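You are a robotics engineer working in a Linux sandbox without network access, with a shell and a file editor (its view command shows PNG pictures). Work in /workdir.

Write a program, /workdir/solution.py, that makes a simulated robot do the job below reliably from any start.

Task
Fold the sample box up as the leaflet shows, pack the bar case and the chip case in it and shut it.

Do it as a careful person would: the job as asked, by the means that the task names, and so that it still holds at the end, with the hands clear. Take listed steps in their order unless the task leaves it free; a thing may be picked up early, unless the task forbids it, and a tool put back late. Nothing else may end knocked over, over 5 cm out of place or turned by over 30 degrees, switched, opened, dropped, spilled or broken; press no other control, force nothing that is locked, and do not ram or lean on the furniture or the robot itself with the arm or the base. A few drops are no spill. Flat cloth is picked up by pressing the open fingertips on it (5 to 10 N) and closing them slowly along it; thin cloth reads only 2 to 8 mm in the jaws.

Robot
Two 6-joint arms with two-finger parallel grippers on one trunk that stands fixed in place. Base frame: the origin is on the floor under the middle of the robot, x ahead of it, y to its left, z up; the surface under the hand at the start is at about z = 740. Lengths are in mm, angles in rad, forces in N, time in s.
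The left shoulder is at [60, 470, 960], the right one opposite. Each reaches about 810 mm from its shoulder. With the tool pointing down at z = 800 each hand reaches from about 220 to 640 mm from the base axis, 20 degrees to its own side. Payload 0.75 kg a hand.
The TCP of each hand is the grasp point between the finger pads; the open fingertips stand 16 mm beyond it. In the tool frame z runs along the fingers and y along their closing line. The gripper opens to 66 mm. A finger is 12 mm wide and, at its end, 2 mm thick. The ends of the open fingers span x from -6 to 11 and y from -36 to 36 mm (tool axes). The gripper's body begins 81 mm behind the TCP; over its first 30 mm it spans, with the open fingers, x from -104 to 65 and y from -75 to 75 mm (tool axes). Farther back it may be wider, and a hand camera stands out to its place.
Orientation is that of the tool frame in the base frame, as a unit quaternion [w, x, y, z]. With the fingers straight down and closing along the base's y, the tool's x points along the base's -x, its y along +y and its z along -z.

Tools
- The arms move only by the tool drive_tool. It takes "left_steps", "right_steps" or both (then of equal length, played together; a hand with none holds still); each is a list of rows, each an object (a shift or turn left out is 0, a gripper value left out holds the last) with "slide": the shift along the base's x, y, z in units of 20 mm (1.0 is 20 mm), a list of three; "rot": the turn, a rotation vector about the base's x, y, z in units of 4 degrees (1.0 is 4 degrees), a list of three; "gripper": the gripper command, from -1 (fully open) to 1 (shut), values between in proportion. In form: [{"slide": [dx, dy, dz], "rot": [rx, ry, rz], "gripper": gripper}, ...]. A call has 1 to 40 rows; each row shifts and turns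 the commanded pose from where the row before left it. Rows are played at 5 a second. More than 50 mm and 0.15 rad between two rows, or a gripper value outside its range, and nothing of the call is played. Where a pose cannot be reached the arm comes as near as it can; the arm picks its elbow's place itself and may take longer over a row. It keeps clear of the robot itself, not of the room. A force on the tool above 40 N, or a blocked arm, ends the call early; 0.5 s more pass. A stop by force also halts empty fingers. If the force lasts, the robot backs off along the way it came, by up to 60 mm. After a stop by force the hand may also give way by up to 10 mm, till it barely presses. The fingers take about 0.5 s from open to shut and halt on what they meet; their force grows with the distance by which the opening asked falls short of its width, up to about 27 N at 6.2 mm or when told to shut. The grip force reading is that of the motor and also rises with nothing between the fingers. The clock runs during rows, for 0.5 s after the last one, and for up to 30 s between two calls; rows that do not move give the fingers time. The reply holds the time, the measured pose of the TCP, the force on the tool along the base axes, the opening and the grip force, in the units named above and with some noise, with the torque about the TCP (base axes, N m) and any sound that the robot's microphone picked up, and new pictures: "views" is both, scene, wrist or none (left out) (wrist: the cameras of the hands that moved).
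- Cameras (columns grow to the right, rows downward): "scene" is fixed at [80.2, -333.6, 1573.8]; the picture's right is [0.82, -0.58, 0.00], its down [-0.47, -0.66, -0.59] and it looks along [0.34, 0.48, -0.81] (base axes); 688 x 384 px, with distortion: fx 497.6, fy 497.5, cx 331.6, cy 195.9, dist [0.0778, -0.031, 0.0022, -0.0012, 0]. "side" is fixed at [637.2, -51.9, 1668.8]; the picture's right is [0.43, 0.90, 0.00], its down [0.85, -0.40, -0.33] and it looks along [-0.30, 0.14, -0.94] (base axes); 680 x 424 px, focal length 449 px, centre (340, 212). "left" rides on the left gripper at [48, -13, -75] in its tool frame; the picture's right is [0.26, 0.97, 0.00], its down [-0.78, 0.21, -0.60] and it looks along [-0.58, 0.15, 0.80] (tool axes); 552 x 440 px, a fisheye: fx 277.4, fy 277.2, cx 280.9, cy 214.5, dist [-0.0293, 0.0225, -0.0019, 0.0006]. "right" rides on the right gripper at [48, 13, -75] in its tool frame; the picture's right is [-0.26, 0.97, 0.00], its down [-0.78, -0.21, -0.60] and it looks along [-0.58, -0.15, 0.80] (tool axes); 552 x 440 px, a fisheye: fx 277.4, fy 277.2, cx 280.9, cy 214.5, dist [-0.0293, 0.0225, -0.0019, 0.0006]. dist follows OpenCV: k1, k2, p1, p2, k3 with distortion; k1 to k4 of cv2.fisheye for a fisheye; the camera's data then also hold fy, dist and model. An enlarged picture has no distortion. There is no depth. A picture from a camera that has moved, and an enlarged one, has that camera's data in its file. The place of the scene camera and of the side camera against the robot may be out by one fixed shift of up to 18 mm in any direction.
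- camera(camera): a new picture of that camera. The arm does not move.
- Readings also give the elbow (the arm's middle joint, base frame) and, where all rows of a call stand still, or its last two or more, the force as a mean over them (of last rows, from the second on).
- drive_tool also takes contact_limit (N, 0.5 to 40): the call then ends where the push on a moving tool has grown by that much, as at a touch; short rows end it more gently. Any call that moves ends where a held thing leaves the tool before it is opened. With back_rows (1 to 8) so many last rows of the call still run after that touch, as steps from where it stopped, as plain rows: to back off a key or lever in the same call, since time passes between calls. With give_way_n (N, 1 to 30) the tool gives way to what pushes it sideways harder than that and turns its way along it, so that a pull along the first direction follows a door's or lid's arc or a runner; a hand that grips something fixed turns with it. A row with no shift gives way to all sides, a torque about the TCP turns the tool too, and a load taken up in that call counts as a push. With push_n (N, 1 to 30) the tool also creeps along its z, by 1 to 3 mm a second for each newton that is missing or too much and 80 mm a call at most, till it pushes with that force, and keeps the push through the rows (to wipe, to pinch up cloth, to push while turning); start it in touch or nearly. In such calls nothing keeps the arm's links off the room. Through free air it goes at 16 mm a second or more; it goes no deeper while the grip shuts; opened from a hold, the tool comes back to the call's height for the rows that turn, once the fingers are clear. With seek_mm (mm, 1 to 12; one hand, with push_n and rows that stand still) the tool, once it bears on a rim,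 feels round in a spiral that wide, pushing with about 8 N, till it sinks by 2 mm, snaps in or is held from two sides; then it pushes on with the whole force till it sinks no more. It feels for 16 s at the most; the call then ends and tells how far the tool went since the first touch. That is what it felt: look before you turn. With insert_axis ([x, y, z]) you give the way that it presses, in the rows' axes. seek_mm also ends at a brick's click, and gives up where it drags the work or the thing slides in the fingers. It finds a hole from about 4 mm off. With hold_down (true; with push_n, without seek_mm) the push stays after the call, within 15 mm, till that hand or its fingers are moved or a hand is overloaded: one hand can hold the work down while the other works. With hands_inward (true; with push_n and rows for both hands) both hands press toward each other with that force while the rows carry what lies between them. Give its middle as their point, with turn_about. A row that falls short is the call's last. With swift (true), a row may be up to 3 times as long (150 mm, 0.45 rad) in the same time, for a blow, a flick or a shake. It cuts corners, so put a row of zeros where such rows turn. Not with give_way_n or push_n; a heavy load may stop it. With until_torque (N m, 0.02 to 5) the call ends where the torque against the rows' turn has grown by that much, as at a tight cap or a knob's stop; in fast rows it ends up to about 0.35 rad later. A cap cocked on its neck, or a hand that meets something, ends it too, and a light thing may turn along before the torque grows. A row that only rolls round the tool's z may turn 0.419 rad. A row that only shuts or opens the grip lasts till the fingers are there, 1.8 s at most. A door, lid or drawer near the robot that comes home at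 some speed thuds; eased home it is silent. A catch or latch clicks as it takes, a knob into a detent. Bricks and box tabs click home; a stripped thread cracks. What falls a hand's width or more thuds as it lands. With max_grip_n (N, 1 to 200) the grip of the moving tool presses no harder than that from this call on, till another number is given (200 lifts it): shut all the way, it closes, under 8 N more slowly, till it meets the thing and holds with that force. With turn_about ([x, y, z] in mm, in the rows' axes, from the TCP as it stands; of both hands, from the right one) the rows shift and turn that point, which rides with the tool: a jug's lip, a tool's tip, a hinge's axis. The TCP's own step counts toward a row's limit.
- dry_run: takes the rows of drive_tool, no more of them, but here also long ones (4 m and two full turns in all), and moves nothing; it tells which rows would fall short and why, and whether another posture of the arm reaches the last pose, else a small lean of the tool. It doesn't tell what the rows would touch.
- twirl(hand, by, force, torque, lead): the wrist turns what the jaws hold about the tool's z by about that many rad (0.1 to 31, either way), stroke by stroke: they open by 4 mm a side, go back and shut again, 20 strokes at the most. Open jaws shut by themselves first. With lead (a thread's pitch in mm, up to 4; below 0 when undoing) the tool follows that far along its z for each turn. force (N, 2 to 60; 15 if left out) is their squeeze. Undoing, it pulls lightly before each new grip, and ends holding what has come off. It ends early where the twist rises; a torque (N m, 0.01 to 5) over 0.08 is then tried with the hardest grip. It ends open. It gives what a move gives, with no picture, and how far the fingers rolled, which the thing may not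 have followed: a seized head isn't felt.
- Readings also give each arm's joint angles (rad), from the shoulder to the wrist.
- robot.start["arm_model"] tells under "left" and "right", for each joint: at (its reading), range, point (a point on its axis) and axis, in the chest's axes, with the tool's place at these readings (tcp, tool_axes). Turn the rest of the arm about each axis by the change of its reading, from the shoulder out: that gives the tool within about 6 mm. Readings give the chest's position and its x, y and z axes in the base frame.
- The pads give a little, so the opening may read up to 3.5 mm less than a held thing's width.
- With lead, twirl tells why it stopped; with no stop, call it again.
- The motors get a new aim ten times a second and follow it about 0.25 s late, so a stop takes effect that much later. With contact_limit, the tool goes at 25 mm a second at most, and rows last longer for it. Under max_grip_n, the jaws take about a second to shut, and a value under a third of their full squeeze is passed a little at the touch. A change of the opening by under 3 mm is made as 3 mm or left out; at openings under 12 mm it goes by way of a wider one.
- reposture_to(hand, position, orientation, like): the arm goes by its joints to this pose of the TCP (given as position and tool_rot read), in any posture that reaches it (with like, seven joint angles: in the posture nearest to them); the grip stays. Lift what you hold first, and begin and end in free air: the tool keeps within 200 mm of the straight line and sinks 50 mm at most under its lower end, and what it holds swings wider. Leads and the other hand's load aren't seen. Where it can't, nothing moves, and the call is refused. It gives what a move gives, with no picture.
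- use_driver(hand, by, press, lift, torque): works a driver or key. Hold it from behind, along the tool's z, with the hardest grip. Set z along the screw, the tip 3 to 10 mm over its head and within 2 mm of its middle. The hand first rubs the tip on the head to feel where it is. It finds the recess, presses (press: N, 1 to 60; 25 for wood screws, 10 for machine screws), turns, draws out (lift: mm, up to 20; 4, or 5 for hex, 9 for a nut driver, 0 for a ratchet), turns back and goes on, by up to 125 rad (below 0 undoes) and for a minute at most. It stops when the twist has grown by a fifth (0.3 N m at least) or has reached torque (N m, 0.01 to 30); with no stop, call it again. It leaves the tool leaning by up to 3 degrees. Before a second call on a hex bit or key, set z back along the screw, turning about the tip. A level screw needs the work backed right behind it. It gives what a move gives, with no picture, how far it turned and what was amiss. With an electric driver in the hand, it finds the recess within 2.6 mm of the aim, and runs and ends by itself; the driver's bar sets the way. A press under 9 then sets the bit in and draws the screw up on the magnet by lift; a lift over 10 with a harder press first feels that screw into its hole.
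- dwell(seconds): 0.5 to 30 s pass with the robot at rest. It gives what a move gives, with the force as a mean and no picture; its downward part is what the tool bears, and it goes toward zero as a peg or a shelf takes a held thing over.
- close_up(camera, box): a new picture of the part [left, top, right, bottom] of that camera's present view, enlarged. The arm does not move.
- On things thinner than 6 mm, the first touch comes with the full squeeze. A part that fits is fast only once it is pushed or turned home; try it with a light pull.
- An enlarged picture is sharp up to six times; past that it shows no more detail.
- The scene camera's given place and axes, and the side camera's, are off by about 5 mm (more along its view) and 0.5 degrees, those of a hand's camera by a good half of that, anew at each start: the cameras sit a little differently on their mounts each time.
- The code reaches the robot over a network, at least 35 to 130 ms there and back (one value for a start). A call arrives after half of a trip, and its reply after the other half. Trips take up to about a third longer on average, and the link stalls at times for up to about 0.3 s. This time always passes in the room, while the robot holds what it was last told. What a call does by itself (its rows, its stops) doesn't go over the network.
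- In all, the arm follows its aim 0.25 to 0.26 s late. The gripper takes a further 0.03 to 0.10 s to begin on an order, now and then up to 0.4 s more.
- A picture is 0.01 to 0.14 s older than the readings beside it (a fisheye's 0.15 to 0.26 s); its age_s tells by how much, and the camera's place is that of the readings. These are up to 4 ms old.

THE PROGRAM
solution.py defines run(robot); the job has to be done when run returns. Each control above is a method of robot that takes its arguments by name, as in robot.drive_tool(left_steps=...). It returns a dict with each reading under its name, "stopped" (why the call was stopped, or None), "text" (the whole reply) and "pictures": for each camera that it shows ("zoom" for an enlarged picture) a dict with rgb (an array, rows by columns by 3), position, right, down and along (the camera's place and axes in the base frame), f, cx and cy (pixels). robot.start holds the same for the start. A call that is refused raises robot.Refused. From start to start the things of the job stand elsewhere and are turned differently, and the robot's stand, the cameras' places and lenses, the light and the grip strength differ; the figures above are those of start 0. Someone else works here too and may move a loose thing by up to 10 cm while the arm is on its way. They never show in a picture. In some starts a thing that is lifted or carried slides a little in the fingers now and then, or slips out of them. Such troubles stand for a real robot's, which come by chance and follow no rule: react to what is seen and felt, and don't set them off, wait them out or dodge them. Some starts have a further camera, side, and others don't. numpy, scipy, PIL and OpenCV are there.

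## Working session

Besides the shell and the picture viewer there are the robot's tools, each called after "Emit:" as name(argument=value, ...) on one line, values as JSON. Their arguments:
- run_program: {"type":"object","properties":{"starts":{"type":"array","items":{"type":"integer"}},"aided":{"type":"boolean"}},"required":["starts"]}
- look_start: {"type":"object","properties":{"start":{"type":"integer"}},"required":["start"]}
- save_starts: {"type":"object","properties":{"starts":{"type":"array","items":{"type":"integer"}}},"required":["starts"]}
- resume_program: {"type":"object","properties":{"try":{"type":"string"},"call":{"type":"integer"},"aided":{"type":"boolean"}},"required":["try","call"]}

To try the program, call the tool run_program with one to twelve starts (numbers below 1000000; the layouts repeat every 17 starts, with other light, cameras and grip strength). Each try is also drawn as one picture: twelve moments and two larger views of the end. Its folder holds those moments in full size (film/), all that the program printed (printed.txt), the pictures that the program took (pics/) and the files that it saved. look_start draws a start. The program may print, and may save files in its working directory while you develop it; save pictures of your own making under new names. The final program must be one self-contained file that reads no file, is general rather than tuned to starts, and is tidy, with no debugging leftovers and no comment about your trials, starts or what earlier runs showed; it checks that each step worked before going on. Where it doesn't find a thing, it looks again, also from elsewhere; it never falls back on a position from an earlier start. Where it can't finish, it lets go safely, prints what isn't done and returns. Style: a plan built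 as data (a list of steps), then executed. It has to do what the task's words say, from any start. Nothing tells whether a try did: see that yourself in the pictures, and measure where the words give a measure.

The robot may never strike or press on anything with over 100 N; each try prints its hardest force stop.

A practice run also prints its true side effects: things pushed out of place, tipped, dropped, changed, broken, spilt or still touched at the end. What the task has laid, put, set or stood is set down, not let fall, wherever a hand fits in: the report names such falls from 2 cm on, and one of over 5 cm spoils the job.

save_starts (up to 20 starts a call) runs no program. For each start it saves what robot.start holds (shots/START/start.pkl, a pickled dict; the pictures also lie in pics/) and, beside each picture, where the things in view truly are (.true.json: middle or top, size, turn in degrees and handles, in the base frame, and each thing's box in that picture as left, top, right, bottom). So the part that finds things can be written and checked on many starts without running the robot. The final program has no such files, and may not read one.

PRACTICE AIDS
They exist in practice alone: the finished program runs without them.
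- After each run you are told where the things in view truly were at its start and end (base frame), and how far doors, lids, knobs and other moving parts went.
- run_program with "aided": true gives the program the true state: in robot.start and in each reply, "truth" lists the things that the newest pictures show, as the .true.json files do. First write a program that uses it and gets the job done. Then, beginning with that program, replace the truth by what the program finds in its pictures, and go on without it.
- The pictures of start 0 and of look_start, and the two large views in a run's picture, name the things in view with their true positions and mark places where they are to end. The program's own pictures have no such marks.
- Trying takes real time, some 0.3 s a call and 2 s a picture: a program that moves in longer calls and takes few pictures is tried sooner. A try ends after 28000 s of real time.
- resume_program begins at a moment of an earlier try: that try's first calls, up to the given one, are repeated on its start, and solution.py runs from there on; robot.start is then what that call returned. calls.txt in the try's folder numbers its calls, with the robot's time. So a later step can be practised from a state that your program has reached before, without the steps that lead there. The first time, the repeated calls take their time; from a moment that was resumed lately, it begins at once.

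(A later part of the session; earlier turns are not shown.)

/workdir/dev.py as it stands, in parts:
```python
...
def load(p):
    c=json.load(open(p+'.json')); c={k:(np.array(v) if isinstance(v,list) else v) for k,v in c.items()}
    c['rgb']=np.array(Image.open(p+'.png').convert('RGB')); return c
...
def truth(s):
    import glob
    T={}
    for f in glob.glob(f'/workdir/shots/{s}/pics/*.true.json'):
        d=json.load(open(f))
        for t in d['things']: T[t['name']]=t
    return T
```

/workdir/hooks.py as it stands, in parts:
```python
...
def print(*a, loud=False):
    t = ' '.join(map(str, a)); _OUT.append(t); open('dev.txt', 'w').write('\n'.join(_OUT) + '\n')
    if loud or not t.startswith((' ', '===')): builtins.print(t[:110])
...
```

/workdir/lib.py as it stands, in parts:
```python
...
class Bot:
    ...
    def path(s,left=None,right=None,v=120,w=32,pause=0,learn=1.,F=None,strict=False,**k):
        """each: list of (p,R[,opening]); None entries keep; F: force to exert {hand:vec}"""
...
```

```bash
cd /workdir; for s in 9 6 15; do echo "#### $s"; cat runs/055_start$s/dev.txt | cut -c1-150 | head -150; done
```

```text
#### 9
  [6] locate sample box 1.75 [268.  52.  36.]
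  [6] locate bar case 1.12 [ 320. -200. -132.]
  [6] locate chip case 2.01 [476. -52. -48.]
  [8]l sam 153/0 mv[ 3.7 -7.1  1.3] d[ 4.7 -1.1  1.3]
  [10]l sam 169/1 mv[ 0.8 -3.2 -1.2] d[ 5.5 -4.4  0.2]
  [12]l sam 124/6 mv[0.2 0.2 0.1] d[ 5.7 -4.2  0.3]
  [15]r sam 139/37 mv[-0.5 -0.9  0.1] d[ 5.2 -5.1  0.3]
  [17]r sam 158/0 mv[-1.4  0.8 -0.3] d[ 3.8 -4.3 -0. ]
  [19]r sam 104/0 mv[-0.8 -0.7 -0.1] d[ 3.  -5.  -0.1]
=== 0 find the blank | call 21 t 33
    [22]r pick:12 e[-1.9 -0.9 -4. ] F[-8 -3  2] w66.0/0.1
  [23]r bar 81/0 mv[-2.2  0.8  5.7] d[ 0.8 -3.2  0.7]
    [24]r pick:18 e[-2.5 -0.1 -0.1] F[2 0 4] w66.0/0.1
    [25]r pick:19 e[-0.4  0.   0.1] F[-8 -2  3] w66.0/0.1
  [26]r bar 68/0 mv[-1.9 -1.6  0. ] d[-1.1 -4.8  0.8]
    [27]r pick:21 e[-0.3  0.1  1.1] F[2 0 3] w66.0/0.0
    [28]r pick:22 e[-0.3  0.1  0.5] F[ 0 -1  7] w49.0/29.1
    [29]r put:3 e[ 0.9  0.2 -0.1] F[-2 -1 -6] w49.0/30.0
    [30]r put:5 e[1.5 0.6 3.6] F[ 7  0 -5] w49.0/29.5
    [31]r put:6 e[-3.5  0.5 -2. ] F[ 3 -1  3] w49.0/30.5
    [32]r put:6 e[-1.4  0.4  0.1] F[ 4 -1 -6] w49.0/30.0
    [33]r put:6 e[ 1.2  0.1 -1.7] F[-6  0  2] w49.0/29.9
    [34]r put:7 e[-2.5  1.1 -0.6] F[-1  0  7] w49.0/29.2
    [35]r put:11 e[-0.1  0.   1.6] F[ 5 -1 -5] w59.0/0.1
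    [36]r put:12 e[ 2.9 -1.4  2.8] F[-1 -1 -7] w59.0/0.0
  [37]r bar 43/0 mv[ 1.2 -0.4  0.1] d[-1.8 -3.4  0.1]
=== 1 set the bar case aside | call 38 t 53
  [40]r chi 45/0 mv[  5.8 -23.3   8.1] d[ 2.8 -4.3  0.1]
  [42]r chi 68/0 mv[0.4 2.6 0.2] d[ 3.2 -1.7  0.3]
  [47]r chi 60/0 mv[-3.4 -5.  -0.5] d[ 2.4 -3.4  0.8]
    [48]r pick:12 e[ 2.2 -1.  -0.7] F[-10  -1   0] w66.0/0.1
  [49]r chi 68/0 mv[ 0.5 -2.5 -0.6] d[ 2.9 -5.9  0.2]
    [50]r pick:18 e[-1.2 -0.2  0.2] F[0 0 2] w66.0/0.1
    [51]r pick:19 e[ 0.4  0.2 -0. ] F[-11   0   1] w66.0/0.0
  [52]r chi 68/0 mv[-0.2  0.6  0.5] d[ 2.7 -5.3  0.7]
    [53]r pick:21 e[2.8 1.  1.9] F[-3 -2  2] w66.0/0.1
    [54]r pick:22 e[2.3 0.9 1.1] F[5 2 7] w50.8/30.0
    [55]r put:3 e[-0.4 -1.1 -2.1] F[-2  0 -5] w50.8/29.6
    [56]r put:5 e[-0.1  0.6 -0.6] F[ 7 -2 -5] w50.8/30.0
    [57]r put:6 e[-0.7  0.1 -0.4] F[ 9 -4 -4] w50.8/30.1
    [58]r put:7 e[-2.1  0.7  0.7] F[2 0 5] w50.8/29.9
    [59]r put:11 e[-1.9  0.6  0.9] F[-1  1  0] w60.8/0.1
    [60]r put:12 e[1.3 0.8 0.9] F[-3  1 -6] w60.8/0.1
  [61]r chi 68/0 mv[-1.3 -1.5  0.1] d[-0.3 -4.5  0.1]
=== 2 set the chip case aside | call 62 t 88
  [65]l sam 146/1 mv[-0.   0.4 -0.1] d[ 2.6 -4.4 -0.3]
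  [66]r sam 102/2 mv[-1.6  1.6  0.1] d[ 1.1 -2.8 -0.2]
  [68]r sam 94/36 mv[ 1.2 -0.3 -0. ] d[ 1.1 -2.8 -0.2] BAD
bring the blank between the hands: the sample box is not as it was
  [74]l sam 152/0 mv[ 1.3 -1.1 -0.2] d[ 2.4 -3.9 -0.4]
  [75]r sam 105/2 mv[-1.1  1.1  0.4] d[ 1.3 -2.9 -0. ]
  [76]l sam 151/0 mv[ 0.9 -0.7 -0.4] d[ 2.2 -3.5 -0.4]
  [77]r sam 105/2 mv[-0.6  0.9  0.3] d[ 1.7 -2.6 -0.1]
  [79]r sam 95/34 mv[ 1.1  0.2 -0.3] d[ 2.8 -2.4 -0.4]
    [84]r press:7 e[-0.4 -0.3  2.2] F[ 8  5 14] w55.6/0.1
    [85]r centre:16 e[-13.2   8.7   2.5] F[-13  -9  12] w54.8/0.2
  [89]l sam 24/155 mv[ 2.5  2.4 -1.8] d[  6.  -1. -30.] BAD
bring the blank between the hands: the sample box is not as it was
  [92]l sam 26/160 mv[5.3 5.9 1. ] d[  6.  -1. -30.] BAD
  [96] locate sample box 2.65 [366.   4.  30.]
  [97]l sam 234/0 mv[ 1.  -6.1 -0.4] d[ 3.  -3.1 -0.4]
  [98]r sam 145/1 mv[-1.8  0.7  0.2] d[ 1.2 -2.3 -0.3]
  [99]l sam 233/0 mv[ 1.1 -1.  -0.2] d[ 2.4 -3.3 -0.5]
  [100]r sam 157/1 mv[-0.7  0.8  0.1] d[ 1.7 -2.4 -0.4]
  [102]l sam 130/0 mv[-0.8  0.1 -0. ] d[ 0.9 -2.4 -0.4]
    [107]l press:7 e[-0.7  2.3  1.1] F[ 0  2 17] w56.0/0.0
    [108]l centre:16 e[-5.9  0.4  1.6] F[-12  15  13] w55.2/0.1
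  [112]l sam 24/175 mv[ 4.  -1.9  1.9] d[ -5.   9. -28.] BAD
bring the blank between the hands: the sample box is not as it was
Not done: bring the blank between the hands
#### 6
  [6] locate sample box 2.05 [312.  88.  30.]
  [6] locate bar case 1.26 [ 280. -240. -132.]
  [6] locate chip case 1.38 [ 412. -200. -126.]
  [8]l sam 183/1 mv[-4.6 -4.  -0.6] d[1.4 1.  0.4]
  [10]l sam 162/1 mv[ 2.4 -4.1 -0.2] d[ 3.8 -3.1  0.2]
  [12]l sam 152/0 mv[-0.4  0.5  0.1] d[ 3.4 -2.7  0.3]
  [15]r sam 149/0 mv[4.3 2.5 0.8] d[ 7.7 -0.1  1.1]
  [17]r sam 189/0 mv[ 0.1 -0.1  0. ] d[ 7.8 -0.3  1.1]
  [19]r sam 95/0 mv[-0.4 -0.4 -0. ] d[ 7.5 -0.6  1.1]
=== 0 find the blank | call 21 t 32
    [22]r pick:12 e[-4.2 -1.9 -2.3] F[1 0 3] w66.0/0.0
  [23]r bar 74/0 mv[ 6.1  9.4 -7. ] d[9.1 3.4 1. ]
    [24]r pick:12 e[ 2.4  1.1 -0.6] F[-8 -3  0] w66.0/0.2
  [25]r bar 68/0 mv[-2.  -2.6 -0.4] d[7.2 0.8 0.6]
    [26]r pick:18 e[-1.8 -1.5 -0.5] F[2 1 3] w66.0/0.1
    [27]r pick:19 e[ 1.2 -0.6 -0.2] F[-8 -3  2] w66.0/0.0
    [28]r pick:19 e[-0.4  1.2 -0.2] F[ 8  2 -4] w66.0/0.0
    [29]r pick:19 e[0.1 0.5 0.9] F[ 7  2 -5] w66.0/0.0
  [30]r bar 68/0 mv[-2.9 -2.   0.1] d[ 4.3 -1.2  0.7]
    [31]r pick:21 e[-0.9 -0.1  0.3] F[3 0 4] w66.0/0.1
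    [32]r pick:22 e[ 0.6  1.1 -0.3] F[-6 -2  5] w48.9/32.8
    [33]r put:3 e[ 0.7 -0.  -0.1] F[ 0  0 -6] w48.9/32.9
    [34]r put:5 e[0.2 2.7 1.8] F[ 7  0 -4] w48.9/32.7
    [35]r put:6 e[ 1.8 -0.4  1.2] F[ 6  0 -4] w48.9/32.9
    [36]r put:6 e[ 0.2 -0.4  0.7] F[ 7 -1 -4] w48.9/33.3
    [37]r put:6 e[ 0.5 -0.4  0.7] F[ 6 -1 -3] w48.9/32.3
    [38]r put:7 e[-3.   0.1 -1.5] F[-1  0 16] w48.9/33.2
    [39]r put:11 e[-2.8  0.2 -2.2] F[-2  0 -4] w59.0/0.1
    [40]r put:12 e[ 0.7 -0.7 -0.3] F[ 0 -1 -7] w59.0/0.1
  [41]r bar 68/0 mv[ 0.  -1.9 -0.1] d[ 6.  -2.9  0.9]
=== 1 set the bar case aside | call 42 t 53
    [44]r pick:12 e[-2.1 -0.7 -2.2] F[-7 -1  1] w65.8/0.1
  [45]r chi 68/0 mv[-3.3  1.4 -5.4] d[ 5.7 -2.6  0.6]
    [46]r pick:18 e[-3.4  0.3 -1.3] F[2 0 2] w65.8/0.0
    [47]r pick:19 e[ 0.9 -1.6  0.2] F[-9 -1  3] w65.8/0.0
    [48]r pick:19 e[ 0.6 -0.6  0.1] F[ 3  1 -4] w65.8/0.1
    [49]r pick:19 e[ 0.5 -0.7  0.2] F[ 6  0 -3] w65.8/0.0
  [50]r chi 68/0 mv[-2.8 -0.6 -0. ] d[ 2.8 -3.2  0.6]
    [51]r pick:21 e[-0.2 -0.1  0.8] F[2 0 3] w65.8/0.1
    [52]r pick:22 e[2.2 0.  0.2] F[-7 -1  2] w50.7/33.1
    [53]r put:3 e[ 1.1  0.2 -3.2] F[-1 -1 -6] w50.7/33.2
    [55]r put:5 e[ 1.5 -0.2  1.3] F[-3  1  2] w50.7/33.0
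    [56]r put:6 e[-2.3  1.6 -2. ] F[10 -2 -4] w50.7/32.9
    [57]r put:6 e[-1.9  0.9 -1.9] F[ 8 -3 -5] w50.7/33.0
    [58]r put:6 e[-1.6  1.1 -1.7] F[ 5 -2 -5] w50.7/32.9
    [59]r put:7 e[-1.6  1.1  0.3] F[-3  1  3] w50.7/32.9
    [60]r put:11 e[-0.4  0.2  0.5] F[ 0  0 -4] w60.8/0.0
    [61]r put:12 e[ 4.8 -1.4  2.2] F[-1  0 -5] w60.8/0.1
  [62]r chi 68/0 mv[ 0.1 -2.8 -0.1] d[ 4.1 -4.8  0.9]
=== 2 set the chip case aside | call 63 t 88
  [66]l sam 179/1 mv[ 1.6  0.3 -0.3] d[ 6.5 -3.3  0.6]
  [67]r sam 105/0 mv[-3.5  2.   0.2] d[ 3.  -1.3  0.8]
  [69]l sam 139/0 mv[ 2.3 -0.8 -0.1] d[ 5.3 -2.1  0.7]
    [74]l press:7 e[1.8 0.3 1.7] F[ 1 -5 25] w55.9/0.0
    [75]l centre:16 e[-2.4  4.1  1.9] F[-12  18  18] w55.4/0.0
  [79]l sam 40/130 mv[ 8.4 -7.5  6.7] d[  0.   6. -18.] BAD
bring the blank between the hands: the sample box is not as it was
  [82]l sam 55/107 mv[ 8.9 -9.6  8.9] d[  0.   6. -18.] BAD
  [86] locate sample box 2.58 [374.  -8.  18.]
  [87]l sam 213/0 mv[ 1.7 -1.1  0.3] d[ 5.7 -3.1  0.3]
  [88]r sam 151/0 mv[-2.9  1.5  0.4] d[ 2.8 -1.6  0.6]
  [89]l sam 213/0 mv[ 2.5 -1.2 -0.5] d[ 5.3 -2.8  0.2]
  [90]r sam 152/0 mv[-1.3  1.1  0.3] d[ 4.  -1.7  0.5]
  [92]r sam 165/0 mv[ 0.4  0.7 -0.1] d[ 4.3 -1.   0.3]
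    [96]r press:7 e[-0.8 -1.4  1.7] F[ 3  2 21] w55.4/0.1
    [97]r centre:16 e[ 6.4 -7.   1.9] F[ -7 -17  16] w55.9/0.1
  [101]l sam 183/24 mv[ 5.  -5.7 16.8] d[ 7.  -1.7 -0.2]
  [102]r sam 157/0 mv[-0.5  0.2  0.7] d[ 6.4 -1.5  0.5]
  [104]r sam 129/3 mv[-0.2 -0.2  0.1] d[ 6.2 -1.7  0.7]
    [107]r press:7 e[-1.1 -0.2  1. ] F[-13  -8  16] w55.6/0.1
    [108]r centre:16 e[ 5.8 -9.3  1.3] F[ 3 -4 20] w55.9/0.1
  [112]l sam 211/1 mv[ 3.9 -3.9 16.9] d[ 6.9 -0.9 -0.1]
  [113]r sam 152/0 mv[-0.8  1.   0.5] d[6.1 0.1 0.4]
  [115]l sam 133/0 mv[ 1.3 -0.8 -0.2] d[ 7.4 -0.8  0.3]
    [117]l press:7 e[0.4 1.3 1. ] F[ 2 -5 20] w55.9/0.1
    [118]l centre:16 e[ 0.7 -0.4  1.1] F[  9 -14   7] w56.2/0.9
  [122]l sam 210/0 mv[ 2.8 -0.9 16.2] d[ 6.8 -0.9  0.2]
  [123]r sam 149/0 mv[-1.   0.6  0.4] d[ 5.8 -0.3  0.6]
  [125]l sam 130/0 mv[ 0.8 -0.8 -0. ] d[ 6.6 -1.1  0.5]
    [130]l press:7 e[-0.8  1.9  1.7] F[-5 15 16] w55.9/0.0
    [131]l centre:16 e[0.1 5.2 1.5] F[-3  7 18] w55.4/0.2
  [135]l sam 211/0 mv[ 3.2 -2.5 16. ] d[ 7.2 -0.5 -0. ]
  [136]r sam 150/0 mv[-1.1  0.4  0.3] d[ 6.2 -0.2  0.3]
  [138]l sam 140/0 mv[ 0.8  0.4 -0.3] d[6.9 0.2 0. ]
    [142]l press:7 e[-0.4  2.4  1.1] F[ 2 -8 19] w55.9/0.1
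    [143]l centre:16 e[0.1 3.3 1.3] F[ 1 -1  7] w55.9/0.1
bring the blank between the hands: the box does not slide to the workplace
  [149]l sam 211/0 mv[ 6.2 -3.5 15.9] d[ 7.2 -0.5 -0.1]
  [150]r sam 153/0 mv[-0.3  0.4  0.4] d[ 6.8 -0.1  0.3]
  [151]l sam 211/0 mv[ 1.2 -0.9 -0.3] d[ 8.  -1.  -0.1]
  [152]r sam 154/0 mv[-0.8  0.9  0.3] d[ 7.2 -0.2  0.2]
  [154]r sam 132/4 mv[ 0.3 -1.   0. ] d[ 7.5 -1.2  0.2]
    [159]r press:7 e[-1.2 -1.5  1. ] F[ 1  0 18] w55.9/0.8
    [160]r centre:16 e[ 5.5 -7.   1.5] F[10  8  7] w55.6/0.0
  [164]l sam 210/0 mv[ 4.6 -4.  15.6] d[ 7.6 -1.  -0.4]
  [165]r sam 155/0 mv[-0.5  0.8  0.4] d[ 7.1 -0.1  0. ]
  [167]l sam 129/0 mv[ 0.   0.4 -0.1] d[ 7.1  0.3 -0.1]
    [172]l press:7 e[-0.   1.2  1.2] F[ 0  1 19] w55.9/0.1
    [173]l centre:16 e[1.2 0.4 1.3] F[  7 -10   4] w55.9/0.1
  [177]l sam 210/0 mv[ 2.5 -0.9 15.1] d[ 7.5 -0.9  0.1]
  [178]r sam 153/0 mv[-0.1  0.9  0.4] d[ 7.4 -0.1  0.5]
  [180]l sam 128/0 mv[ 0.7 -0.4 -0.1] d[ 8.1 -0.5  0.4]
    [185]l press:7 e[-0.9  0.9  1.7] F[ 0  1 13] w55.9/0.0
    [186]l centre:16 e[1.6 4.4 1.4] F[ 1 -1 19] w55.4/0.1
  [190]l sam 210/0 mv[ 2.3 -2.2 14.9] d[ 7.3 -1.2 -0.1]
  [191]r sam 152/0 mv[-0.4  0.8  0.4] d[ 6.9 -0.3  0.3]
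  [193]l sam 128/0 mv[ 0.9 -0.1 -0.2] d[ 7.8 -0.4  0.1]
    [198]l press:7 e[1.7 0.6 1.4] F[-1  2 12] w55.6/0.0
    [199]l centre:16 e[1.6 0.9 1.8] F[ 10 -14   5] w56.2/1.1
  [203]l sam 210/0 mv[ 2.  -1.1 14.7] d[ 8.  -1.1 -0.3]
  [204]r sam 152/0 mv[-0.5  0.7  0.3] d[ 7.5 -0.4  0.1]
  [206]l sam 139/0 mv[ 1.1  0.3 -0.3] d[ 8.6 -0.1 -0.2]
    [211]l press:7 e[-0.   1.7  1.3] F[ 1 -3 -1] w55.6/0.1
    [212]l centre:16 e[1.4 4.2 1.4] F[ 5 -5 15] w55.4/0.0
bring the blank between the hands: the box does not slide to the workplace
Not done: bring the blank between the hands
#### 15
  [6] locate sample box 2.80 [484. 212. 162.]
  [6] locate bar case 1.45 [ 376. -124.   -6.]
  [6] locate chip case 2.01 [ 504. -128.  -84.]
  [8]l sam 248/0 mv[ 2.6  1.8 -1.2] d[ 4.6 -3.2 -1.2]
  [10]l sam 309/0 mv[-0.1  2.5  0.6] d[ 4.6 -0.7 -0.5]
  [12]l sam 286/1 mv[-2.3  4.1  0.3] d[ 2.3  3.4 -0.2]
  [15]r sam 172/0 mv[-0.1  0.7  0.1] d[ 2.2  4.1 -0.2]
  [17]r sam 245/0 mv[ 0.1 -0.2  0.1] d[ 2.2  3.9 -0.1]
  [19]r sam 152/0 mv[-0.5 -0.9 -0.1] d[ 1.7  3.  -0.2]
=== 0 find the blank | call 21 t 33
    [22]r pick:12 e[-0.2  4.5 -2.7] F[-4  9  1] w66.0/0.0
  [23]r bar 74/0 mv[3.6 5.3 0.7] d[ 2.6 -0.7 -0.3]
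    [24]r pick:18 e[-0.2 -0.3  0.5] F[-3  9  2] w66.0/0.1
  [25]r bar 68/0 mv[-2.6 -3.1 -0.1] d[-0.  -3.9 -0.5]
    [26]r pick:21 e[-0.1  0.4  0.3] F[ 1 -1  3] w66.0/0.1
    [27]r pick:22 e[ 0.   0.5 -0.6] F[-3  4  3] w49.0/33.4
    [28]r put:3 e[ 0.   0.2 -4.2] F[-1  3 -5] w49.0/32.7
    [29]r put:5 e[-1.4 -0.6  1.3] F[ 5 -6 -5] w49.0/33.1
    [30]r put:6 e[ 0.1 -0.1  0.3] F[ 5 -5 -5] w49.0/32.5
    [31]r put:7 e[-1.6  1.6 -0.5] F[ 0 -1 11] w49.0/32.8
    [32]r put:11 e[-1.1  0.9  0. ] F[ 4 -3 -4] w58.8/0.1
    [33]r put:12 e[ 1.4 -1.2  0.8] F[ 0  0 -7] w58.8/0.1
  [34]r bar 68/0 mv[1.9 1.6 0.7] d[-0.1 -0.4 -0.3]
=== 1 set the bar case aside | call 35 t 53
    [36]r pick:12 e[ 1.8 -0.1 -0.6] F[-8 14  0] w66.0/0.1
  [37]r chi 68/0 mv[ 2.9 -0.4 -4.1] d[ 1.9 -3.4 -0.1]
    [38]r pick:18 e[-1.   0.2  0.8] F[ 1 -2  3] w66.0/0.0
    [39]r pick:19 e[-0.5  1.1 -1.3] F[-7 12  2] w66.0/0.1
    [40]r pick:19 e[ 1.7 -0.1  0.3] F[-10  14   2] w66.0/0.0
    [41]r pick:19 e[ 1.8 -0.2 -0.2] F[-10  13   2] w66.0/0.0
  [42]r chi 68/0 mv[-0.3 -0.6 -0. ] d[ 1.6 -4.  -0.2]
    [43]r pick:21 e[-0.5  1.5  0.4] F[ 1 -4  3] w66.0/0.0
    [44]r pick:22 e[-0.3  0.6  0.4] F[-7 10  2] w50.9/33.2
    [45]r put:3 e[-1.3  1.3 -6.1] F[-2  1 -5] w50.9/33.1
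    [46]r put:5 e[-4.1 -2.4 -2.6] F[ 9 -6 -6] w50.9/33.5
    [47]r put:6 e[-0.3  0.2  0.1] F[ 8 -5 -4] w50.9/33.3
    [48]r put:7 e[0.1 1.4 1.3] F[-1  2  6] w50.9/33.2
    [49]r put:11 e[0.9 1.1 0.4] F[ 6 -4 -3] w60.7/0.0
    [50]r put:12 e[ 1.9 -0.2  0.8] F[-1  0 -6] w60.7/0.0
  [51]r chi 68/0 mv[-0.3 -1.9  0.2] d[-1.3 -0.9  0.2]
=== 2 set the chip case aside | call 52 t 83
  [55]l sam 260/0 mv[ 0.1  1.  -0.2] d[ 0.5  1.1 -0.5]
  [56]r sam 207/0 mv[-0.2  2.   0.2] d[ 0.4  3.1 -0.3]
  [58]l sam 128/0 mv[ 0.2 -1.4  0. ] d[ 0.6  1.8 -0.3]
    [61]l press:7 e[-0.3 -0.1  1.5] F[ 4  1 18] w55.7/0.1
    [62]l centre:16 e[ 10.7 -10.3  -0.1] F[ -6 -18  13] w55.9/0.3
  [66]l sam 164/0 mv[10.8  6.5 -7.9] d[-1.2 -0.5  0.1]
  [67]r sam 215/0 mv[-1.   0.2  0.1] d[-2.2 -0.3  0.2]
  [69]l sam 127/0 mv[1.8 1.8 0.2] d[-0.4  1.6  0.4]
    [74]l press:7 e[-1.  -2.   1.4] F[ 4  2 21] w55.7/0.1
    [75]l centre:16 e[ 15.3 -13.9   1.1] F[12 -1 20] w55.2/0.0
  [79]l sam 156/0 mv[ 1.9  0.9 -5.7] d[-3.1 -0.1  0.3]
  [80]r sam 214/0 mv[-0.1  0.2  0. ] d[-3.2  0.1  0.3]
  [82]r sam 128/0 mv[3.9 0.  0.1] d[0.7 0.1 0.4]
    [86]r press:7 e[0.7 0.8 1.3] F[ 1 -3 19] w55.4/0.2
    [87]r centre:16 e[1.7 1.3 1.5] F[ 11 -14   6] w55.4/0.0
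  [91]l sam 160/0 mv[-1.6 -4.3 -4.5] d[-1.6 -0.3  0.5]
  [92]r sam 214/0 mv[-1.   0.4 -0.1] d[-2.6  0.1  0.4]
=== 3 bring the blank between the hands | call 93 t 149
  [95]l sam 250/1 mv[-0.8  0.2  0.1] d[-3.4  0.3  0.5]
  [97]l sam 225/1 mv[ 1.6 -0.2 -0.3] d[-1.8  0.1  0.2]
  [99]l sam 182/0 mv[ 0.  -0.1  0. ] d[-1.7  0.   0.3]
  [101]l sam 130/0 mv[ 0.  0. -0.] d[-1.7  0.   0.3]
  [103]l sam 213/0 mv[-0.1  0.   0. ] d[-1.8  0.1  0.3]
  [106]r sam 208/0 mv[ 0.2  0.1 -0. ] d[-1.6  0.1  0.3]
  [108]r sam 151/41 mv[ 0.4  0.5 -0. ] d[-1.2  0.6  0.3]
  [110]r sam 215/5 mv[-0.2 -0.1 -0. ] d[-1.5  0.5  0.2]
  [112]r sam 155/1 mv[-0.1 -0.1  0. ] d[-1.6  0.3  0.2]
  [114]r sam 170/34 mv[0.2 0.2 0. ] d[-1.4  0.5  0.2]
=== 4 learn the errors of both hands | call 116 t 196
   errors [  7.   -1.5   1.2 -16.   -1.6  14. ] [-17.7 -13.   12.7  48.7  -4.2  14.7]
  [117]l sam 154/0 mv[-0.7 -2.1  0. ] d[-2.1 -1.6  0.3]
  [118]r sam 214/0 mv[-0.5  2.2  0. ] d[-2.6  0.6  0.3]
  [120]l sam 126/0 mv[3.5 1.9 0.2] d[0.9 2.6 0.4]
    [123]l press:7 e[-1.7 -0.2  1. ] F[ 4  0 25] w56.2/0.1
  [125]r sam 119/8 mv[ 1.1 -0.2  0.1] d[2.  2.4 0.6]
    [128]r lift_edge:10 e[-0.5  1.3  0.8] F[ 11 -12  19] w65.5/0.0
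    [129]r lift_edge:11 e[-0.   1.5  1.2] F[ 5 -2 10] w62.4/9.7
    [130]r lift_edge:12 e[-2.6  2.6  0.4] F[-4  9 11] w60.0/2.6
    [131]r lift_edge:13 e[ 2.5 -1.4  3.7] F[-2  2 -3] w66.0/0.1
    [132]r lift_edge:14 e[-0.  -1.5 -0.7] F[-2  2 -4] w66.0/0.1
  [133]r sam 98/7 mv[-0.2 -1.1  0.1] d[2.7 1.3 0.7] fs=14/14
    [134]r fold_side:12 e[ 0.5 -1.2 -0.5] F[-12  11   1] w66.0/0.0
    [135]r fold_side:13 e[-1.2  1.4 -0.1] F[ 3 -3  2] w66.0/0.0
    [136]r fold_side:15 e[4.5 0.2 0.2] F[ 9 -9 -1] w66.0/0.1
    [137]r fold_side:16 e[3.6 2.3 4.2] F[ 15 -12   4] w66.0/0.0
    [139]r fold_side:18 e[ 1.  -0.4 -4.9] F[  9 -12  -2] w66.0/0.1
  [140]r sam 110/2 mv[-5.2 -0.5 -2.2] d[ 2.5  0.8 -0.5] fs=85/85 fbe=1/-0 ffe=-1/-1
=== 5 fold up the far side | call 141 t 245
  [143]r sam 108/13 mv[-0.4 -1.7 -0.2] d[ 2.1 -0.9 -0.7] fbe=1/-0 ffe=1/-1
   ![146] right hand out of reach, approached as far as the arm can: row 1 (row 1: the arm would meet the robot's body; short by 7
    [146]r lift_edge:10 e[0. 0. 0.] F[ 1 -4 13] w66.0/0.0
fold up the near side: the right hand fell short
    [150]r let_go:9 e[ -1.    8.2 -23.3] F[ 3 -9 -5] w66.0/0.1
    [153]r let_go:11 e[  0.9   6.9 -24. ] F[ 0  1 -6] w66.0/0.0
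    [154]r withdraw:5 e[  0.9   5.4 -17.7] F[ 6 -5 -2] w66.0/0.0
  [155]l sam 124/0 mv[-3.2 -5.3  0.8] d[-0.1 -1.2  0.1] fbe=2/-0 ffe=-1/-1 ns=0
  [156]r sam 211/0 mv[-1.   1.4  0.2] d[-1.1  0.2  0.3] fbe=-1/-0 ffe=-1/-1 ns=0
  [157]l sam 124/0 mv[-0.3 -2.  -0.3] d[-1.4 -1.8 -0. ] fbe=1/-0 ffe=-1/-1
  [158]r sam 211/0 mv[0.1 1.8 0.4] d[-1.2 -0.   0.3] fbe=-1/-0 ffe=-1/-1
  [160]l sam 117/0 mv[3.2 1.5 0.3] d[1.9 1.5 0.6] fbe=-1/-0 ffe=-1/-1
    [165]l press:7 e[-0.7 -1.5  1.3] F[ 3  0 19] w55.7/0.0
    [166]r approach:2 e[ -2.2   3.2 -14.4] F[-3  9  1] w66.0/0.0
  [167]r sam 106/14 mv[-0.9 -2.5 -0.5] d[ 1. -1.  0.] fbe=-1/-0 ffe=3/-1
   ![172] right hand out of reach, approached as far as the arm can: row 1 (row 1: the arm would meet the robot's body; short by 1
    [172]r lift_edge:10 e[0. 0. 0.] F[ 1 -4 11] w65.8/0.0
fold up the near side: the right hand fell short
    [175]r let_go:7 e[ 2.2 -8.6 10.6] F[ 0  0 -5] w66.0/0.1
    [176]r let_go:9 e[ 2.  -9.2 10.9] F[ 3 -8 -4] w66.0/0.0
    [179]r let_go:11 e[  4.4 -11.2  13.5] F[ 0 -2 -5] w66.0/0.1
    [180]r withdraw:5 e[  4.  -12.6  16.5] F[ 6 -6 -1] w66.0/0.1
  [181]l sam 122/0 mv[-2.4 -1.  -0.1] d[-1.3 -2.  -0.1] fbe=1/-0 ffe=-1/-1 ns=0
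  [182]r sam 223/1 mv[0.3 2.3 0.4] d[-1.   0.3  0.4] fbe=-1/-0 ffe=-1/-1 ns=4
  [183]l sam 122/0 mv[-0.2 -2.5 -0.5] d[-1.2 -2.1 -0.2] fbe=1/-0 ffe=-1/-1
  [184]r sam 223/1 mv[0.3 2.4 0.5] d[-1.   0.3  0.4] fbe=-1/-0 ffe=-1/-1
  [186]l sam 120/0 mv[2.6 1.3 0.3] d[1.6 1.6 0.6] fbe=-1/-0 ffe=-1/-1
    [188]l press:7 e[ 0.2 -0.5  1.6] F[ 6  4 19] w55.7/0.1
  [190]r sam 112/13 mv[-0.4 -1.8 -0.4] d[ 1.2 -0.2 -0.8] fbe=-1/-0 ffe=-1/-1
   ![193] right hand out of reach, approached as far as the arm can: row 1 (row 1: the arm would meet the robot's body; short by 1
    [193]r lift_edge:10 e[0. 0. 0.] F[-2  7  9] w66.0/0.0
fold up the near side: the right hand fell short
Not done: fold up the near side
```

```bash
cd /workdir; grep -v '^    \[' runs/055_start2/dev.txt | cut -c1-140 | head -230; ls runs/055_start2
```

```text
  [6] locate sample box 2.69 [376. 108.   0.]
  [6] locate bar case 1.41 [ 464. -228. -144.]
  [6] locate chip case 1.69 [ 620. -116.  -30.]
  [8]l sam 284/14 mv[-1.6 -7.7 -4.1] d[ 3.4 -2.7 -1.1]
  [10]l sam 260/0 mv[ 3.4 -0.2  1.3] d[ 6.9 -2.9  0.1]
  [12]l sam 200/2 mv[-1.8  3.   0.3] d[5.1 0.2 0.4]
  [15]r sam 171/4 mv[-3.3 -1.3 -0.7] d[ 1.8 -1.2 -0.3]
  [17]r sam 268/0 mv[1.7 0.6 0.4] d[ 3.5 -0.6  0. ]
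  [19]r sam 106/0 mv[-0.7 -0.8 -0.1] d[ 2.8 -1.4 -0.1]
=== 0 find the blank | call 21 t 33
  [23]r bar 83/0 mv[-3.  -2.8 -1.1] d[ 1.  -1.8 -0.1]
  [28]r bar 68/0 mv[-2.6 -1.1 -0. ] d[-1.6 -2.9 -0.1]
  [39]r bar 44/0 mv[3.5 2.7 0.3] d[ 1.5 -1.3  0.3]
=== 1 set the bar case aside | call 40 t 54
  [42]r chi 42/0 mv[-3.9 -0.7 -2.2] d[ 3.1 -0.7 -0.2]
  [44]r chi 66/0 mv[ 1.2  2.4 -0.2] d[ 4.3  1.7 -0.3]
  [52]r chi 46/0 mv[-2.8 -0.1  0.2] d[ 2.8  1.9 -0.1]
  [54]r chi 62/0 mv[ 0.5 -3.1 -0. ] d[ 3.3 -1.2 -0.2]
  [57]r chi 49/0 mv[ 0.9 -0.9  0.3] d[ 4.2 -2.1  0.1]
  [65]r chi 65/0 mv[-1.2 -3.2 -0.2] d[ 0.8  0.8 -0.2]
=== 2 set the chip case aside | call 66 t 90
  [69]l sam 276/3 mv[-1.8  0.6 -0. ] d[ 0.4 -0.8 -0.2]
  [70]r sam 157/18 mv[1.8 2.4 0.2] d[ 2.1  1.6 -0. ]
  [72]l sam 117/22 mv[-0.7  0.1 -0.2] d[ 1.4  1.7 -0.2]
  [80]l sam 200/0 mv[ 5.2 -5.  -1.7] d[-1.8 -1.  -0.7]
  [81]r sam 178/0 mv[2.2 0.8 0.3] d[ 0.5 -0.2 -0.4]
=== 3 bring the blank between the hands | call 82 t 116
  [84]l sam 222/0 mv[-0.2 -0.1  0. ] d[ 0.3 -0.4 -0.4]
  [86]l sam 208/0 mv[ 0.3  0.2 -0.1] d[ 0.5 -0.2 -0.4]
  [88]l sam 221/0 mv[ 0.  -0.2  0. ] d[ 0.6 -0.4 -0.4]
  [90]l sam 204/0 mv[ 0.1 -0.1 -0. ] d[ 0.7 -0.5 -0.5]
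  [92]l sam 220/0 mv[-0.5  0.4  0.1] d[ 0.1 -0.1 -0.4]
  [95]r sam 251/0 mv[0.1 0.  0. ] d[ 0.2 -0.  -0.4]
  [97]r sam 231/0 mv[0.8 0.2 0.1] d[ 1.   0.2 -0.3]
  [99]r sam 186/0 mv[-0.3 -0.4 -0. ] d[ 0.7 -0.2 -0.3]
  [101]r sam 102/1 mv[-0.1 -0.  -0. ] d[ 0.6 -0.3 -0.3]
  [103]r sam 185/0 mv[-0.3 -0.3 -0. ] d[ 0.3 -0.6 -0.3]
=== 4 learn the errors of both hands | call 105 t 163
   errors [  2.5  -9.   13.3  -7.2 -21.1  35.8] [ 10.4  -4.5   4.9 -32.8 -10.4 -54. ]
  [106]l sam 199/0 mv[-0.1 -0.7 -0.1] d[ 0.2 -1.3 -0.4]
  [107]r sam 180/0 mv[0.4 1.1 0.2] d[ 0.6 -0.2 -0.3]
  [109]r sam 123/0 mv[-1.  -1.4 -0.1] d[-0.4 -1.6 -0.3]
  [115]l sam 122/25 mv[-1.  -0.  -0.2] d[-1.4 -1.6 -0.5]
  [125]l sam 104/0 mv[-0.8 -0.7  0.6] d[-0.1 -2.3  0.1] fs=14/14
  [132]l sam 79/43 mv[-2.9  0.3  1.3] d[ 6.9 -3.3 -2.9] fs=90/86 fbe=-8/-6 ffe=-8/-6 BAD
fold up the far side: the sample box is not as it was
  [141]l sam 213/3 mv[-5.5  1.8  2.8] d[ 1.4 -1.5 -0.1] fs=86 fbe=-5/-6 ffe=-7/-6
  [142]r sam 152/4 mv[-0.1  1.1  0. ] d[ 1.3 -0.3 -0.1] fs=86 fbe=-3/-6 ffe=-5/-6
  [143]l sam 213/3 mv[-0. -1. -0.] d[ 1.3 -1.4 -0.1] fbe=-5/-6 ffe=-7/-6
  [144]r sam 153/4 mv[0.1 1.1 0. ] d[ 1.4 -0.2 -0.1] fbe=-4/-6 ffe=-5/-6
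  [146]r sam 82/23 mv[-0.3 -0.9 -0. ] d[ 1.2 -1.1 -0.1] fbe=-4/-6 ffe=-5/-6
  [156]l sam 83/29 mv[-7.7  0.8  2.8] d[ 0.4 -1.3  0.7] fs=87/88 fbe=-10/-10 ffe=-9/-10
=== 5 fold up the far side | call 157 t 266
  [159]l sam 103/33 mv[-0.6  0.1  0.1] d[-0.1 -1.2  0.8] fbe=-14/-10 ffe=-10/-10
   ![164] left hand out of reach, approached as far as the arm can: row 1 (row 1: the arm would meet the robot's body; short by 6.
fold up the near side: the left hand fell short
  [173]l sam 220/11 mv[ 0.5  0.1 -0.3] d[ 0.4 -1.1  0.5] fbe=-10/-10 ffe=-11/-10 ns=-0
  [174]r sam 173/12 mv[0.2 1.2 0.1] d[0.6 0.1 0.6] fbe=-11/-10 ffe=-10/-10 ns=0
  [175]l sam 223/11 mv[ 0.1 -1.1 -0.1] d[ 0.7 -1.   0.5] fbe=-10/-10 ffe=-11/-10
  [176]r sam 173/12 mv[-0.1  1.1  0.1] d[0.6 0.1 0.6] fbe=-11/-10 ffe=-10/-10
  [178]r sam 89/22 mv[ 0.4 -0.9 -0.1] d[ 1.1 -0.8  0.5] fbe=-11/-10 ffe=-10/-10
  [185]l sam 103/36 mv[-1.4 -0.3  0.3] d[-0.3 -1.1  0.8] fbe=-14/-10 ffe=-11/-10
  [195]l sam 106/55 mv[ 0.  -0.2 -0.1] d[-0.3 -1.1  0.8] fbe=-14/-10 ffe=-11/-10 ns=15/14 BAD
fold up the near side: the sample box is not as it was
  [204]l sam 218/20 mv[ 0.8  0.1 -0.5] d[ 0.5 -1.   0.3] fbe=-9/-10 ffe=-11/-10 ns=15
  [205]r sam 172/11 mv[-0.   1.2  0.1] d[0.5 0.2 0.4] fbe=-12/-10 ffe=-10/-10 ns=14
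  [206]l sam 216/21 mv[ 0.3 -1.1 -0. ] d[ 0.8 -1.   0.3] fbe=-9/-10 ffe=-11/-10
  [207]r sam 172/10 mv[-0.3  1.1  0. ] d[0.5 0.1 0.3] fbe=-11/-10 ffe=-10/-10
  [209]r sam 84/23 mv[-0.1 -1.3  0. ] d[ 0.4 -1.1  0.4] fbe=-11/-10 ffe=-10/-10
  [218]l sam 175/0 mv[ 0.9  1.4 -0.9] d[0.3 1.3 0.5] fbe=-11/-10 ffe=-10/-10 ns=88/90 nbe=-10/-19 nfe=-18/-19
=== 6 fold up the near side | call 219 t 373
  [221]l sam 156/8 mv[1.1 0.3 0. ] d[1.4 1.6 0.5] fbe=-11/-10 ffe=-10/-10 nbe=-19/-19 nfe=-18/-19
  [232]l sam 211/13 mv[ 0.3 -1.5  0.3] d[ 1.7  0.  -0.2] fbe=-11/-10 ffe=-10/-10 nbe=91/90 nfe=-18/-18
=== 7 fold in the near back ear | call 233 t 409
  [235]l sam 159/12 mv[-2.1  0.2 -0.1] d[-0.4  0.3 -0.3] fbe=-11/-10 ffe=-10/-10 nfe=-18/-18
  [246]l sam 191/11 mv[1.  0.2 0.1] d[ 0.6  0.5 -0.2] fbe=93/91 ffe=-11/-10 nfe=-18/-18
=== 8 fold in the far back ear | call 247 t 442
  [253]l sam 210/14 mv[-0.4 -1.   0. ] d[ 1.2 -0.6 -0.2] ffe=-12/-10 nfe=-18/-18
  [254]r sam 149/8 mv[0.1 1.  0.1] d[ 1.3  0.4 -0.1] ffe=-10/-10 nfe=-18/-18
  [256]l sam 109/17 mv[ 1.4 -0.2 -0.1] d[ 2.7  0.2 -0.2] ffe=-10/-10 nfe=-18/-18
  [262]r sam 193/11 mv[-1.  -0.3  0.1] d[ 1.7 -0.1 -0.1] ffe=-10/-10 nfe=-21
  [273]r sam 124/2 mv[ 0.  -2.2  0.1] d[ 0.7 -2.3 -0. ] ffe=93/91 nfe=-21
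=== 9 fold in the far front ear | call 274 t 497
  [276]r sam 94/2 mv[-1.2 -0.1 -0. ] d[-0.5 -2.4 -0. ] nfe=-19/-18
  [287]r sam 188/2 mv[1.2 0.7 0. ] d[ 0.8 -0.7 -0. ] nfe=91/91
=== 10 fold in the near front ear | call 288 t 530
  [292]l sam 179/16 mv[0.8 3.2 0. ] d[ 1.6  1.5 -0. ]
  [298]r sam 74/0 mv[-1.1 -2.8 -0.2] d[-0.5 -1.4 -0.3]
  [305]r sam 51/2 mv[-0.   0.5  0.6] d[-0.5 -1.8  0.3] iw=7/7
  [311]r sam 106/0 mv[-0.1  3.3 -0.1] d[0.3 0.5 0.3] fw=49/49
=== 11 raise the front wall | call 312 t 572
       box 361 0 741 4.0 0 fbe=90 ffe=91 fs=90 fw=90 iw=23 nbe=90 nfe=91 ns=90 wt=59
       box 361 0 741 4.0 0 iw=57 wt=98
       box 361 0 741 4.0 0 ffe=90 fw=89 iw=81 wt=85
       box 361 0 742 4.0 0 iw=103 wt=69
       box 360 -2 742 5.0 0 iw=102 wt=66
       box 360 -2 742 5.0 0 
       box 360 -2 741 5.0 0 iw=107 wt=73
       box 360 -2 741 5.0 0 iw=103 wt=76
       box 360 -2 741 5.0 0 
  [334]r sam 148/0 mv[-2.1 -1.3  0.7] d[0.2 0.2 0. ] fw=88/90
=== 12 roll in the inner wall | call 335 t 601
  [342]l sam 176/2 mv[ 2.8 -2.3 -0.8] d[ 0.1 -0.1  0.2]
  [343]r sam 112/7 mv[2.4 1.7 0.4] d[2.5 1.6 0.6]
  [345]r sam 127/8 mv[-1.1 -2.  -0.2] d[ 1.4 -0.4  0.4]
   ![350] heard: click, click
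=== 13 seat the tabs | call 353 t 630
  [355]l sam 175/2 mv[-0.3  0.3 -0.1] d[ 1.1 -0.   0.2]
  [356]r sam 107/7 mv[1.6 1.6 0.4] d[2.7 1.6 0.6]
  [358]r sam 74/7 mv[-2.2 -3.6 -0.3] d[ 0.5 -2.   0.3]
  [365]l sam 68/0 mv[ 2.  -1.3 -0.2] d[ 2.4 -0.3  0.1]
  [375]l sam 64/0 mv[ 0.3 -0.5  0. ] d[2.7 0.2 0.1] f=11/11
  [386]l sam 195/0 mv[-0.7 -1.1  0.4] d[ 3.1 -0.9  0.5] bw=43/45 lid=9
  [387]l sam 194/0 mv[-0.2 -0.3 -0. ] d[ 2.8 -1.2  0.5] bw=43/45
=== 14 raise the back wall | call 388 t 698
  [404]l sam 190/0 mv[-1.   0.5  0.4] d[ 1.9 -0.7 -0.1] bw=41/42
  [405]l sam 189/0 mv[ 0.2  0.1 -0. ] d[ 2.  -0.6 -0.1] fw=92
=== 15 fold in the far wing | call 406 t 746
  [422]l sam 202/0 mv[0.6 0.5 0. ] d[ 2.6 -0.1 -0. ] bw=36/38
  [423]l sam 203/0 mv[0.2 0.  0.1] d[ 2.8 -0.   0. ] nw=92/93
=== 16 fold in the near wing | call 424 t 795
  [428]r sam 98/11 mv[-2.5 -0.4 -0.5] d[ 0.3 -0.4 -0.5]
  [433]l sam 216/0 mv[ 0.5  1.3 -0.4] d[0.9 0.9 0.1] wt=85/93 iw=95/86 bw=38/38
  [444]l sam 226/9 mv[ 0.7 -2.6  0.4] d[2.6 0.3 0.6] bw=39/41
  [445]l sam 227/7 mv[ 0.6 -0.2  0.1] d[3.2 0.  0.6] f=54/54
=== 17 fold in the flap | call 446 t 833
  [451]l sam 71/0 mv[-2.4  1.  -0.1] d[0.8 2.  0.5]
  [452]r sam 123/0 mv[-0.4 -3.1  0.1] d[ 0.4 -1.1  0.6]
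  [454]r chi 65/0 mv[ 1.  -0.4 -0. ] d[3.7 1.  0.1]
  [459]r chi 60/0 mv[-1.5 -0.2  0. ] d[2.2 0.8 0.1]
=== 18 pack the chip case | call 470 t 872
  [473]l sam 74/1 mv[-0.3  2.  -0.3] d[0.  0.8 0.3]
  [474]r sam 126/0 mv[ 0.8 -1.8  0.4] d[ 0.8 -0.9  0.7]
  [476]r bar 63/0 mv[0.9 0.1 0.2] d[3.6 0.5 0.7]
  [481]r bar 37/0 mv[-3.5 -0.7  0.9] d[ 0.1 -0.3  1.6]
=== 19 pack the bar case | call 492 t 902
  [495]l sam 68/1 mv[-0.2  1.8 -0.2] d[0.8 0.9 0.5]
  [496]r sam 121/0 mv[ 0.1 -2.2  0.2] d[ 0.9 -1.2  0.7]
  [498]r sam 107/11 mv[-1.   0.9 -0.4] d[-0.1 -0.3  0.2]
  [502]l sam 230/0 mv[ 1.9 -0.8  0. ] d[ 1.8 -1.2  0.2] bw=38/40
       box 362 -14 741 3.0 0 bw=86 fw=92 f=88 iw=85 lid=49 nw=92 wt=95
       box 362 -14 741 3.0 0 bw=82 f=103 lid=58
       box 362 -14 741 3.0 0 bw=85 f=102 lid=69
       box 362 -14 741 3.0 0 bw=90 f=109 lid=71
       box 362 -16 741 3.0 0 bw=89 f=85 lid=95
  [532]l sam 117/0 mv[ 1.  -3.8 -0.9] d[1.8 0.  0.3] bw=88/88 lid=93/94
  [533]l sam 115/0 mv[ 0.2 -0.6 -0.1] d[ 2.  -0.6  0.2] lid=92/94
=== 20 shut the box | call 535 t 986
calls.txt
dev.txt
film
film.png
log.pkl
pics
printed.txt
solution.py
state.pkl
```

```bash
cd /workdir; cat dev.py | head -40; python3 -c "
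from dev import truth
import numpy as np
for n in range(17):
    T=truth(n)
    print(n,*[(k[:7],[round(x) for x in v['centre'][:2]],round(v.get('yaw',0)), [round(x) for x in v.get('size',[])] if 'leaf' in k else '') for k,v in T.items() if 'centre' in v and not k.startswith('sample box ')])
"
```

```text
import json,numpy as np,cv2
from PIL import Image
def load(p):
    c=json.load(open(p+'.json')); c={k:(np.array(v) if isinstance(v,list) else v) for k,v in c.items()}
    c['rgb']=np.array(Image.open(p+'.png').convert('RGB')); return c
def project(c,P):
    P=np.asarray(P,float); d=P-c['position']
    x=d@c['right'];y=d@c['down'];z=d@c['along']
    m=c.get('model')
    if m=='fisheye':
        r=np.hypot(x,y);th=np.arctan2(r,z);k=c['dist']
        td=th*(1+k[0]*th**2+k[1]*th**4+k[2]*th**6+k[3]*th**8);s=td/np.maximum(r,1e-9);a,b=x*s,y*s
    else:
        a,b=x/z,y/z
        if m=='radial':
            k1,k2,p1,p2,k3=c['dist'];r2=a*a+b*b;s=1+k1*r2+k2*r2**2+k3*r2**3
            a,b=a*s+2*p1*a*b+p2*(r2+2*a*a),b*s+p1*(r2+2*b*b)+2*p2*a*b
    return np.stack([c['cx']+c['f']*a,c['cy']+c.get('fy',c['f'])*b],-1)
def rect(c,o,yaw,u0,u1,v0,v1,res,z):
    u=np.arange(u0,u1,res);v=np.arange(v1,v0,-res);U,V=np.meshgrid(u,v)
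    a=np.radians(yaw);P=np.stack([o[0]+U*np.cos(a)-V*np.sin(a),o[1]+U*np.sin(a)+V*np.cos(a),U*0+z],-1)
    q=project(c,P).astype(np.float32)
    return cv2.remap(c['rgb'],q[...,0],q[...,1],cv2.INTER_CUBIC)
def truth(s):
    import glob
    T={}
    for f in glob.glob(f'/workdir/shots/{s}/pics/*.true.json'):
        d=json.load(open(f))
        for t in d['things']: T[t['name']]=t
    return T
0 ('sample ', [482, 92], -8, '') ('bar cas', [266, -41], -122, '') ('chip ca', [425, -170], -157, '')
1 ('sample ', [285, 24], 10, '') ('bar cas', [325, -248], -12, '') ('chip ca', [439, -207], -74, '')
2 ('sample ', [371, 103], -3, '') ('bar cas', [460, -229], 35, '') ('chip ca', [613, -116], 148, '')
3 ('sample ', [309, 235], 37, '') ('bar cas', [381, -103], -110, '') ('chip ca', [494, 5], 81, '')
4 ('sample ', [351, 203], 45, '') ('bar cas', [333, -92], 66, '') ('chip ca', [450, -86], 143, '')
5 ('sample ', [378, 77], 33, '') ('bar cas', [264, -126], 172, '') ('chip ca', [366, -234], -71, '')
6 ('sample ', [306, 83], 29, '') ('bar cas', [277, -234], 40, '') ('chip ca', [403, -196], 48, '')
7 ('sample ', [364, 42], 19, '') ('bar cas', [386, -187], -135, '') ('chip ca', [572, -190], -52, '')
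8 ('sample ', [306, 80], -22, '') ('bar cas', [371, -176], 140, '') ('chip ca', [514, -49], -119, '')
9 ('sample ', [267, 46], 36, '') ('bar cas', [317, -196], -127, '') ('chip ca', [479, -71], -40, '')
10 ('sample ', [464, 90], -26, '') ('bar cas', [354, -173], -145, '') ('chip ca', [600, -103], -177, '')
11 ('sample ', [429, 132], 14, '') ('bar cas', [560, -152], 158, '') ('chip ca', [363, -133], 108, '')
12 ('sample ', [479, 96], 6, '') ('bar cas', [380, -255], -8, '') ('chip ca', [323, -84], 1, '')
13 ('sample ', [324, 120], -2, '') ('bar cas', [367, -175], -153, '') ('chip ca', [540, -120], -175, '')
14 ('sample ', [307, 132], -7, '') ('bar cas', [312, -156], 10, '') ('chip ca', [448, -99], 133, '')
15 ('sample ', [482, 217], 162, '') ('bar cas', [377, -118], 175, '') ('chip ca', [505, -125], -88, '')
16 ('sample ', [523, 218], -22, '') ('bar cas', [328, -10], 92, '') ('chip ca', [596, -53], 110, '')
```

```bash
cd /workdir; ls runs/054_start13; python3 - <<'E'
import pickle
L,M=pickle.load(open('runs/054_start13/log.pkl','rb'))
for l in L:
    if 'case' in l['name']:
        t=l['truth'].get(l['name']); print(l['n'],l['name'],t and (t['centre'],t['yaw']),l['ok'])
E
head -12 runs/054_start13/printed.txt; python3 - <<'E'
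import sys; sys.path.insert(0,'/workdir')
from dev import truth
print(truth(9).keys()); print(truth(9)['sample box'])
E
```

```text
calls.txt
film
film.png
log.pkl
pics
printed.txt
solution.py
state.pkl
23 bar case ([367.0, -175.0, 748.0], -153.0) 64
25 bar case ([367.0, -175.0, 748.0], -153.0) 56
28 bar case ([433.0, -158.0, 748.0], -152.0) None
41 bar case ([433.0, -158.0, 748.0], -152.0) 67
46 bar case ([433.0, -158.0, 748.0], -152.0) 68
57 bar case ([289.0, -365.0, 748.0], -89.0) 51
60 chip case ([540.0, -120.0, 748.0], -175.0) 47
62 chip case ([540.0, -120.0, 748.0], -175.0) 64
65 chip case ([540.0, -120.0, 748.0], -175.0) 52
76 chip case ([455.0, -370.0, 748.0], -89.0) 68
415 chip case ([455.0, -370.0, 748.0], -89.0) 68
420 chip case ([455.0, -370.0, 748.0], -89.0) 67
437 bar case ([289.0, -365.0, 748.0], -89.0) 67
442 bar case ([289.0, -365.0, 748.0], -89.0) 54
  [6] locate sample box 2.33 [328. 116.   0.]
  [6] locate bar case 1.76 [ 376. -172. -150.]
  [6] locate chip case 1.94 [ 552. -120. -162.]
  [8]l sam 173/12 mv[ 8.1  8.7 -0. ] d[12.1  4.7  2. ]
  [10]l sam 191/5 mv[-1.9  0.9 -1.1] d[10.2  5.7  0.9]
  [12]l sam 219/0 mv[-0.3 -1.1 -0.2] d[10.   4.5  0.7]
  [15]r sam 163/7 mv[-6.7 -4.3 -1.3] d[ 3.3  0.2 -0.7]
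  [17]r sam 218/0 mv[ 0.6 -0.9  0.3] d[ 3.9 -0.7 -0.3]
  [19]r sam 75/0 mv[-0.3 -0.3 -0. ] d[ 3.7 -1.  -0.4]
=== 0 find the blank | call 21 t 34
  [23]r bar 64/0 mv[-11.8  -6.2  -3.4] d[-2.8 -3.2 -0.4]
  [25]r bar 56/0 mv[-0.3 -0.2 -0. ] d[-3.1 -3.4 -0.5]
dict_keys(['sample box', 'bar case', 'sample box inside', 'chip case', 'sample box right side', 'sample box inner wall', 'sample box right back ear', 'sample box right front ear', 'sample box wall top', 'sample box left front ear', 'sample box back wall', 'sample box front wall', 'sample box right lid wing', 'sample box lid', 'sample box left side', 'sample box left back ear'])
{'name': 'sample box', 'centre': [267.0, 46.0, 741.0], 'size': [143.0, 113.0, 3.0], 'yaw': 36.0, 'tilt': 0, 'foot_top_z': [740.0, 743.0], 'box': [170, -44, 318, 90]}
```

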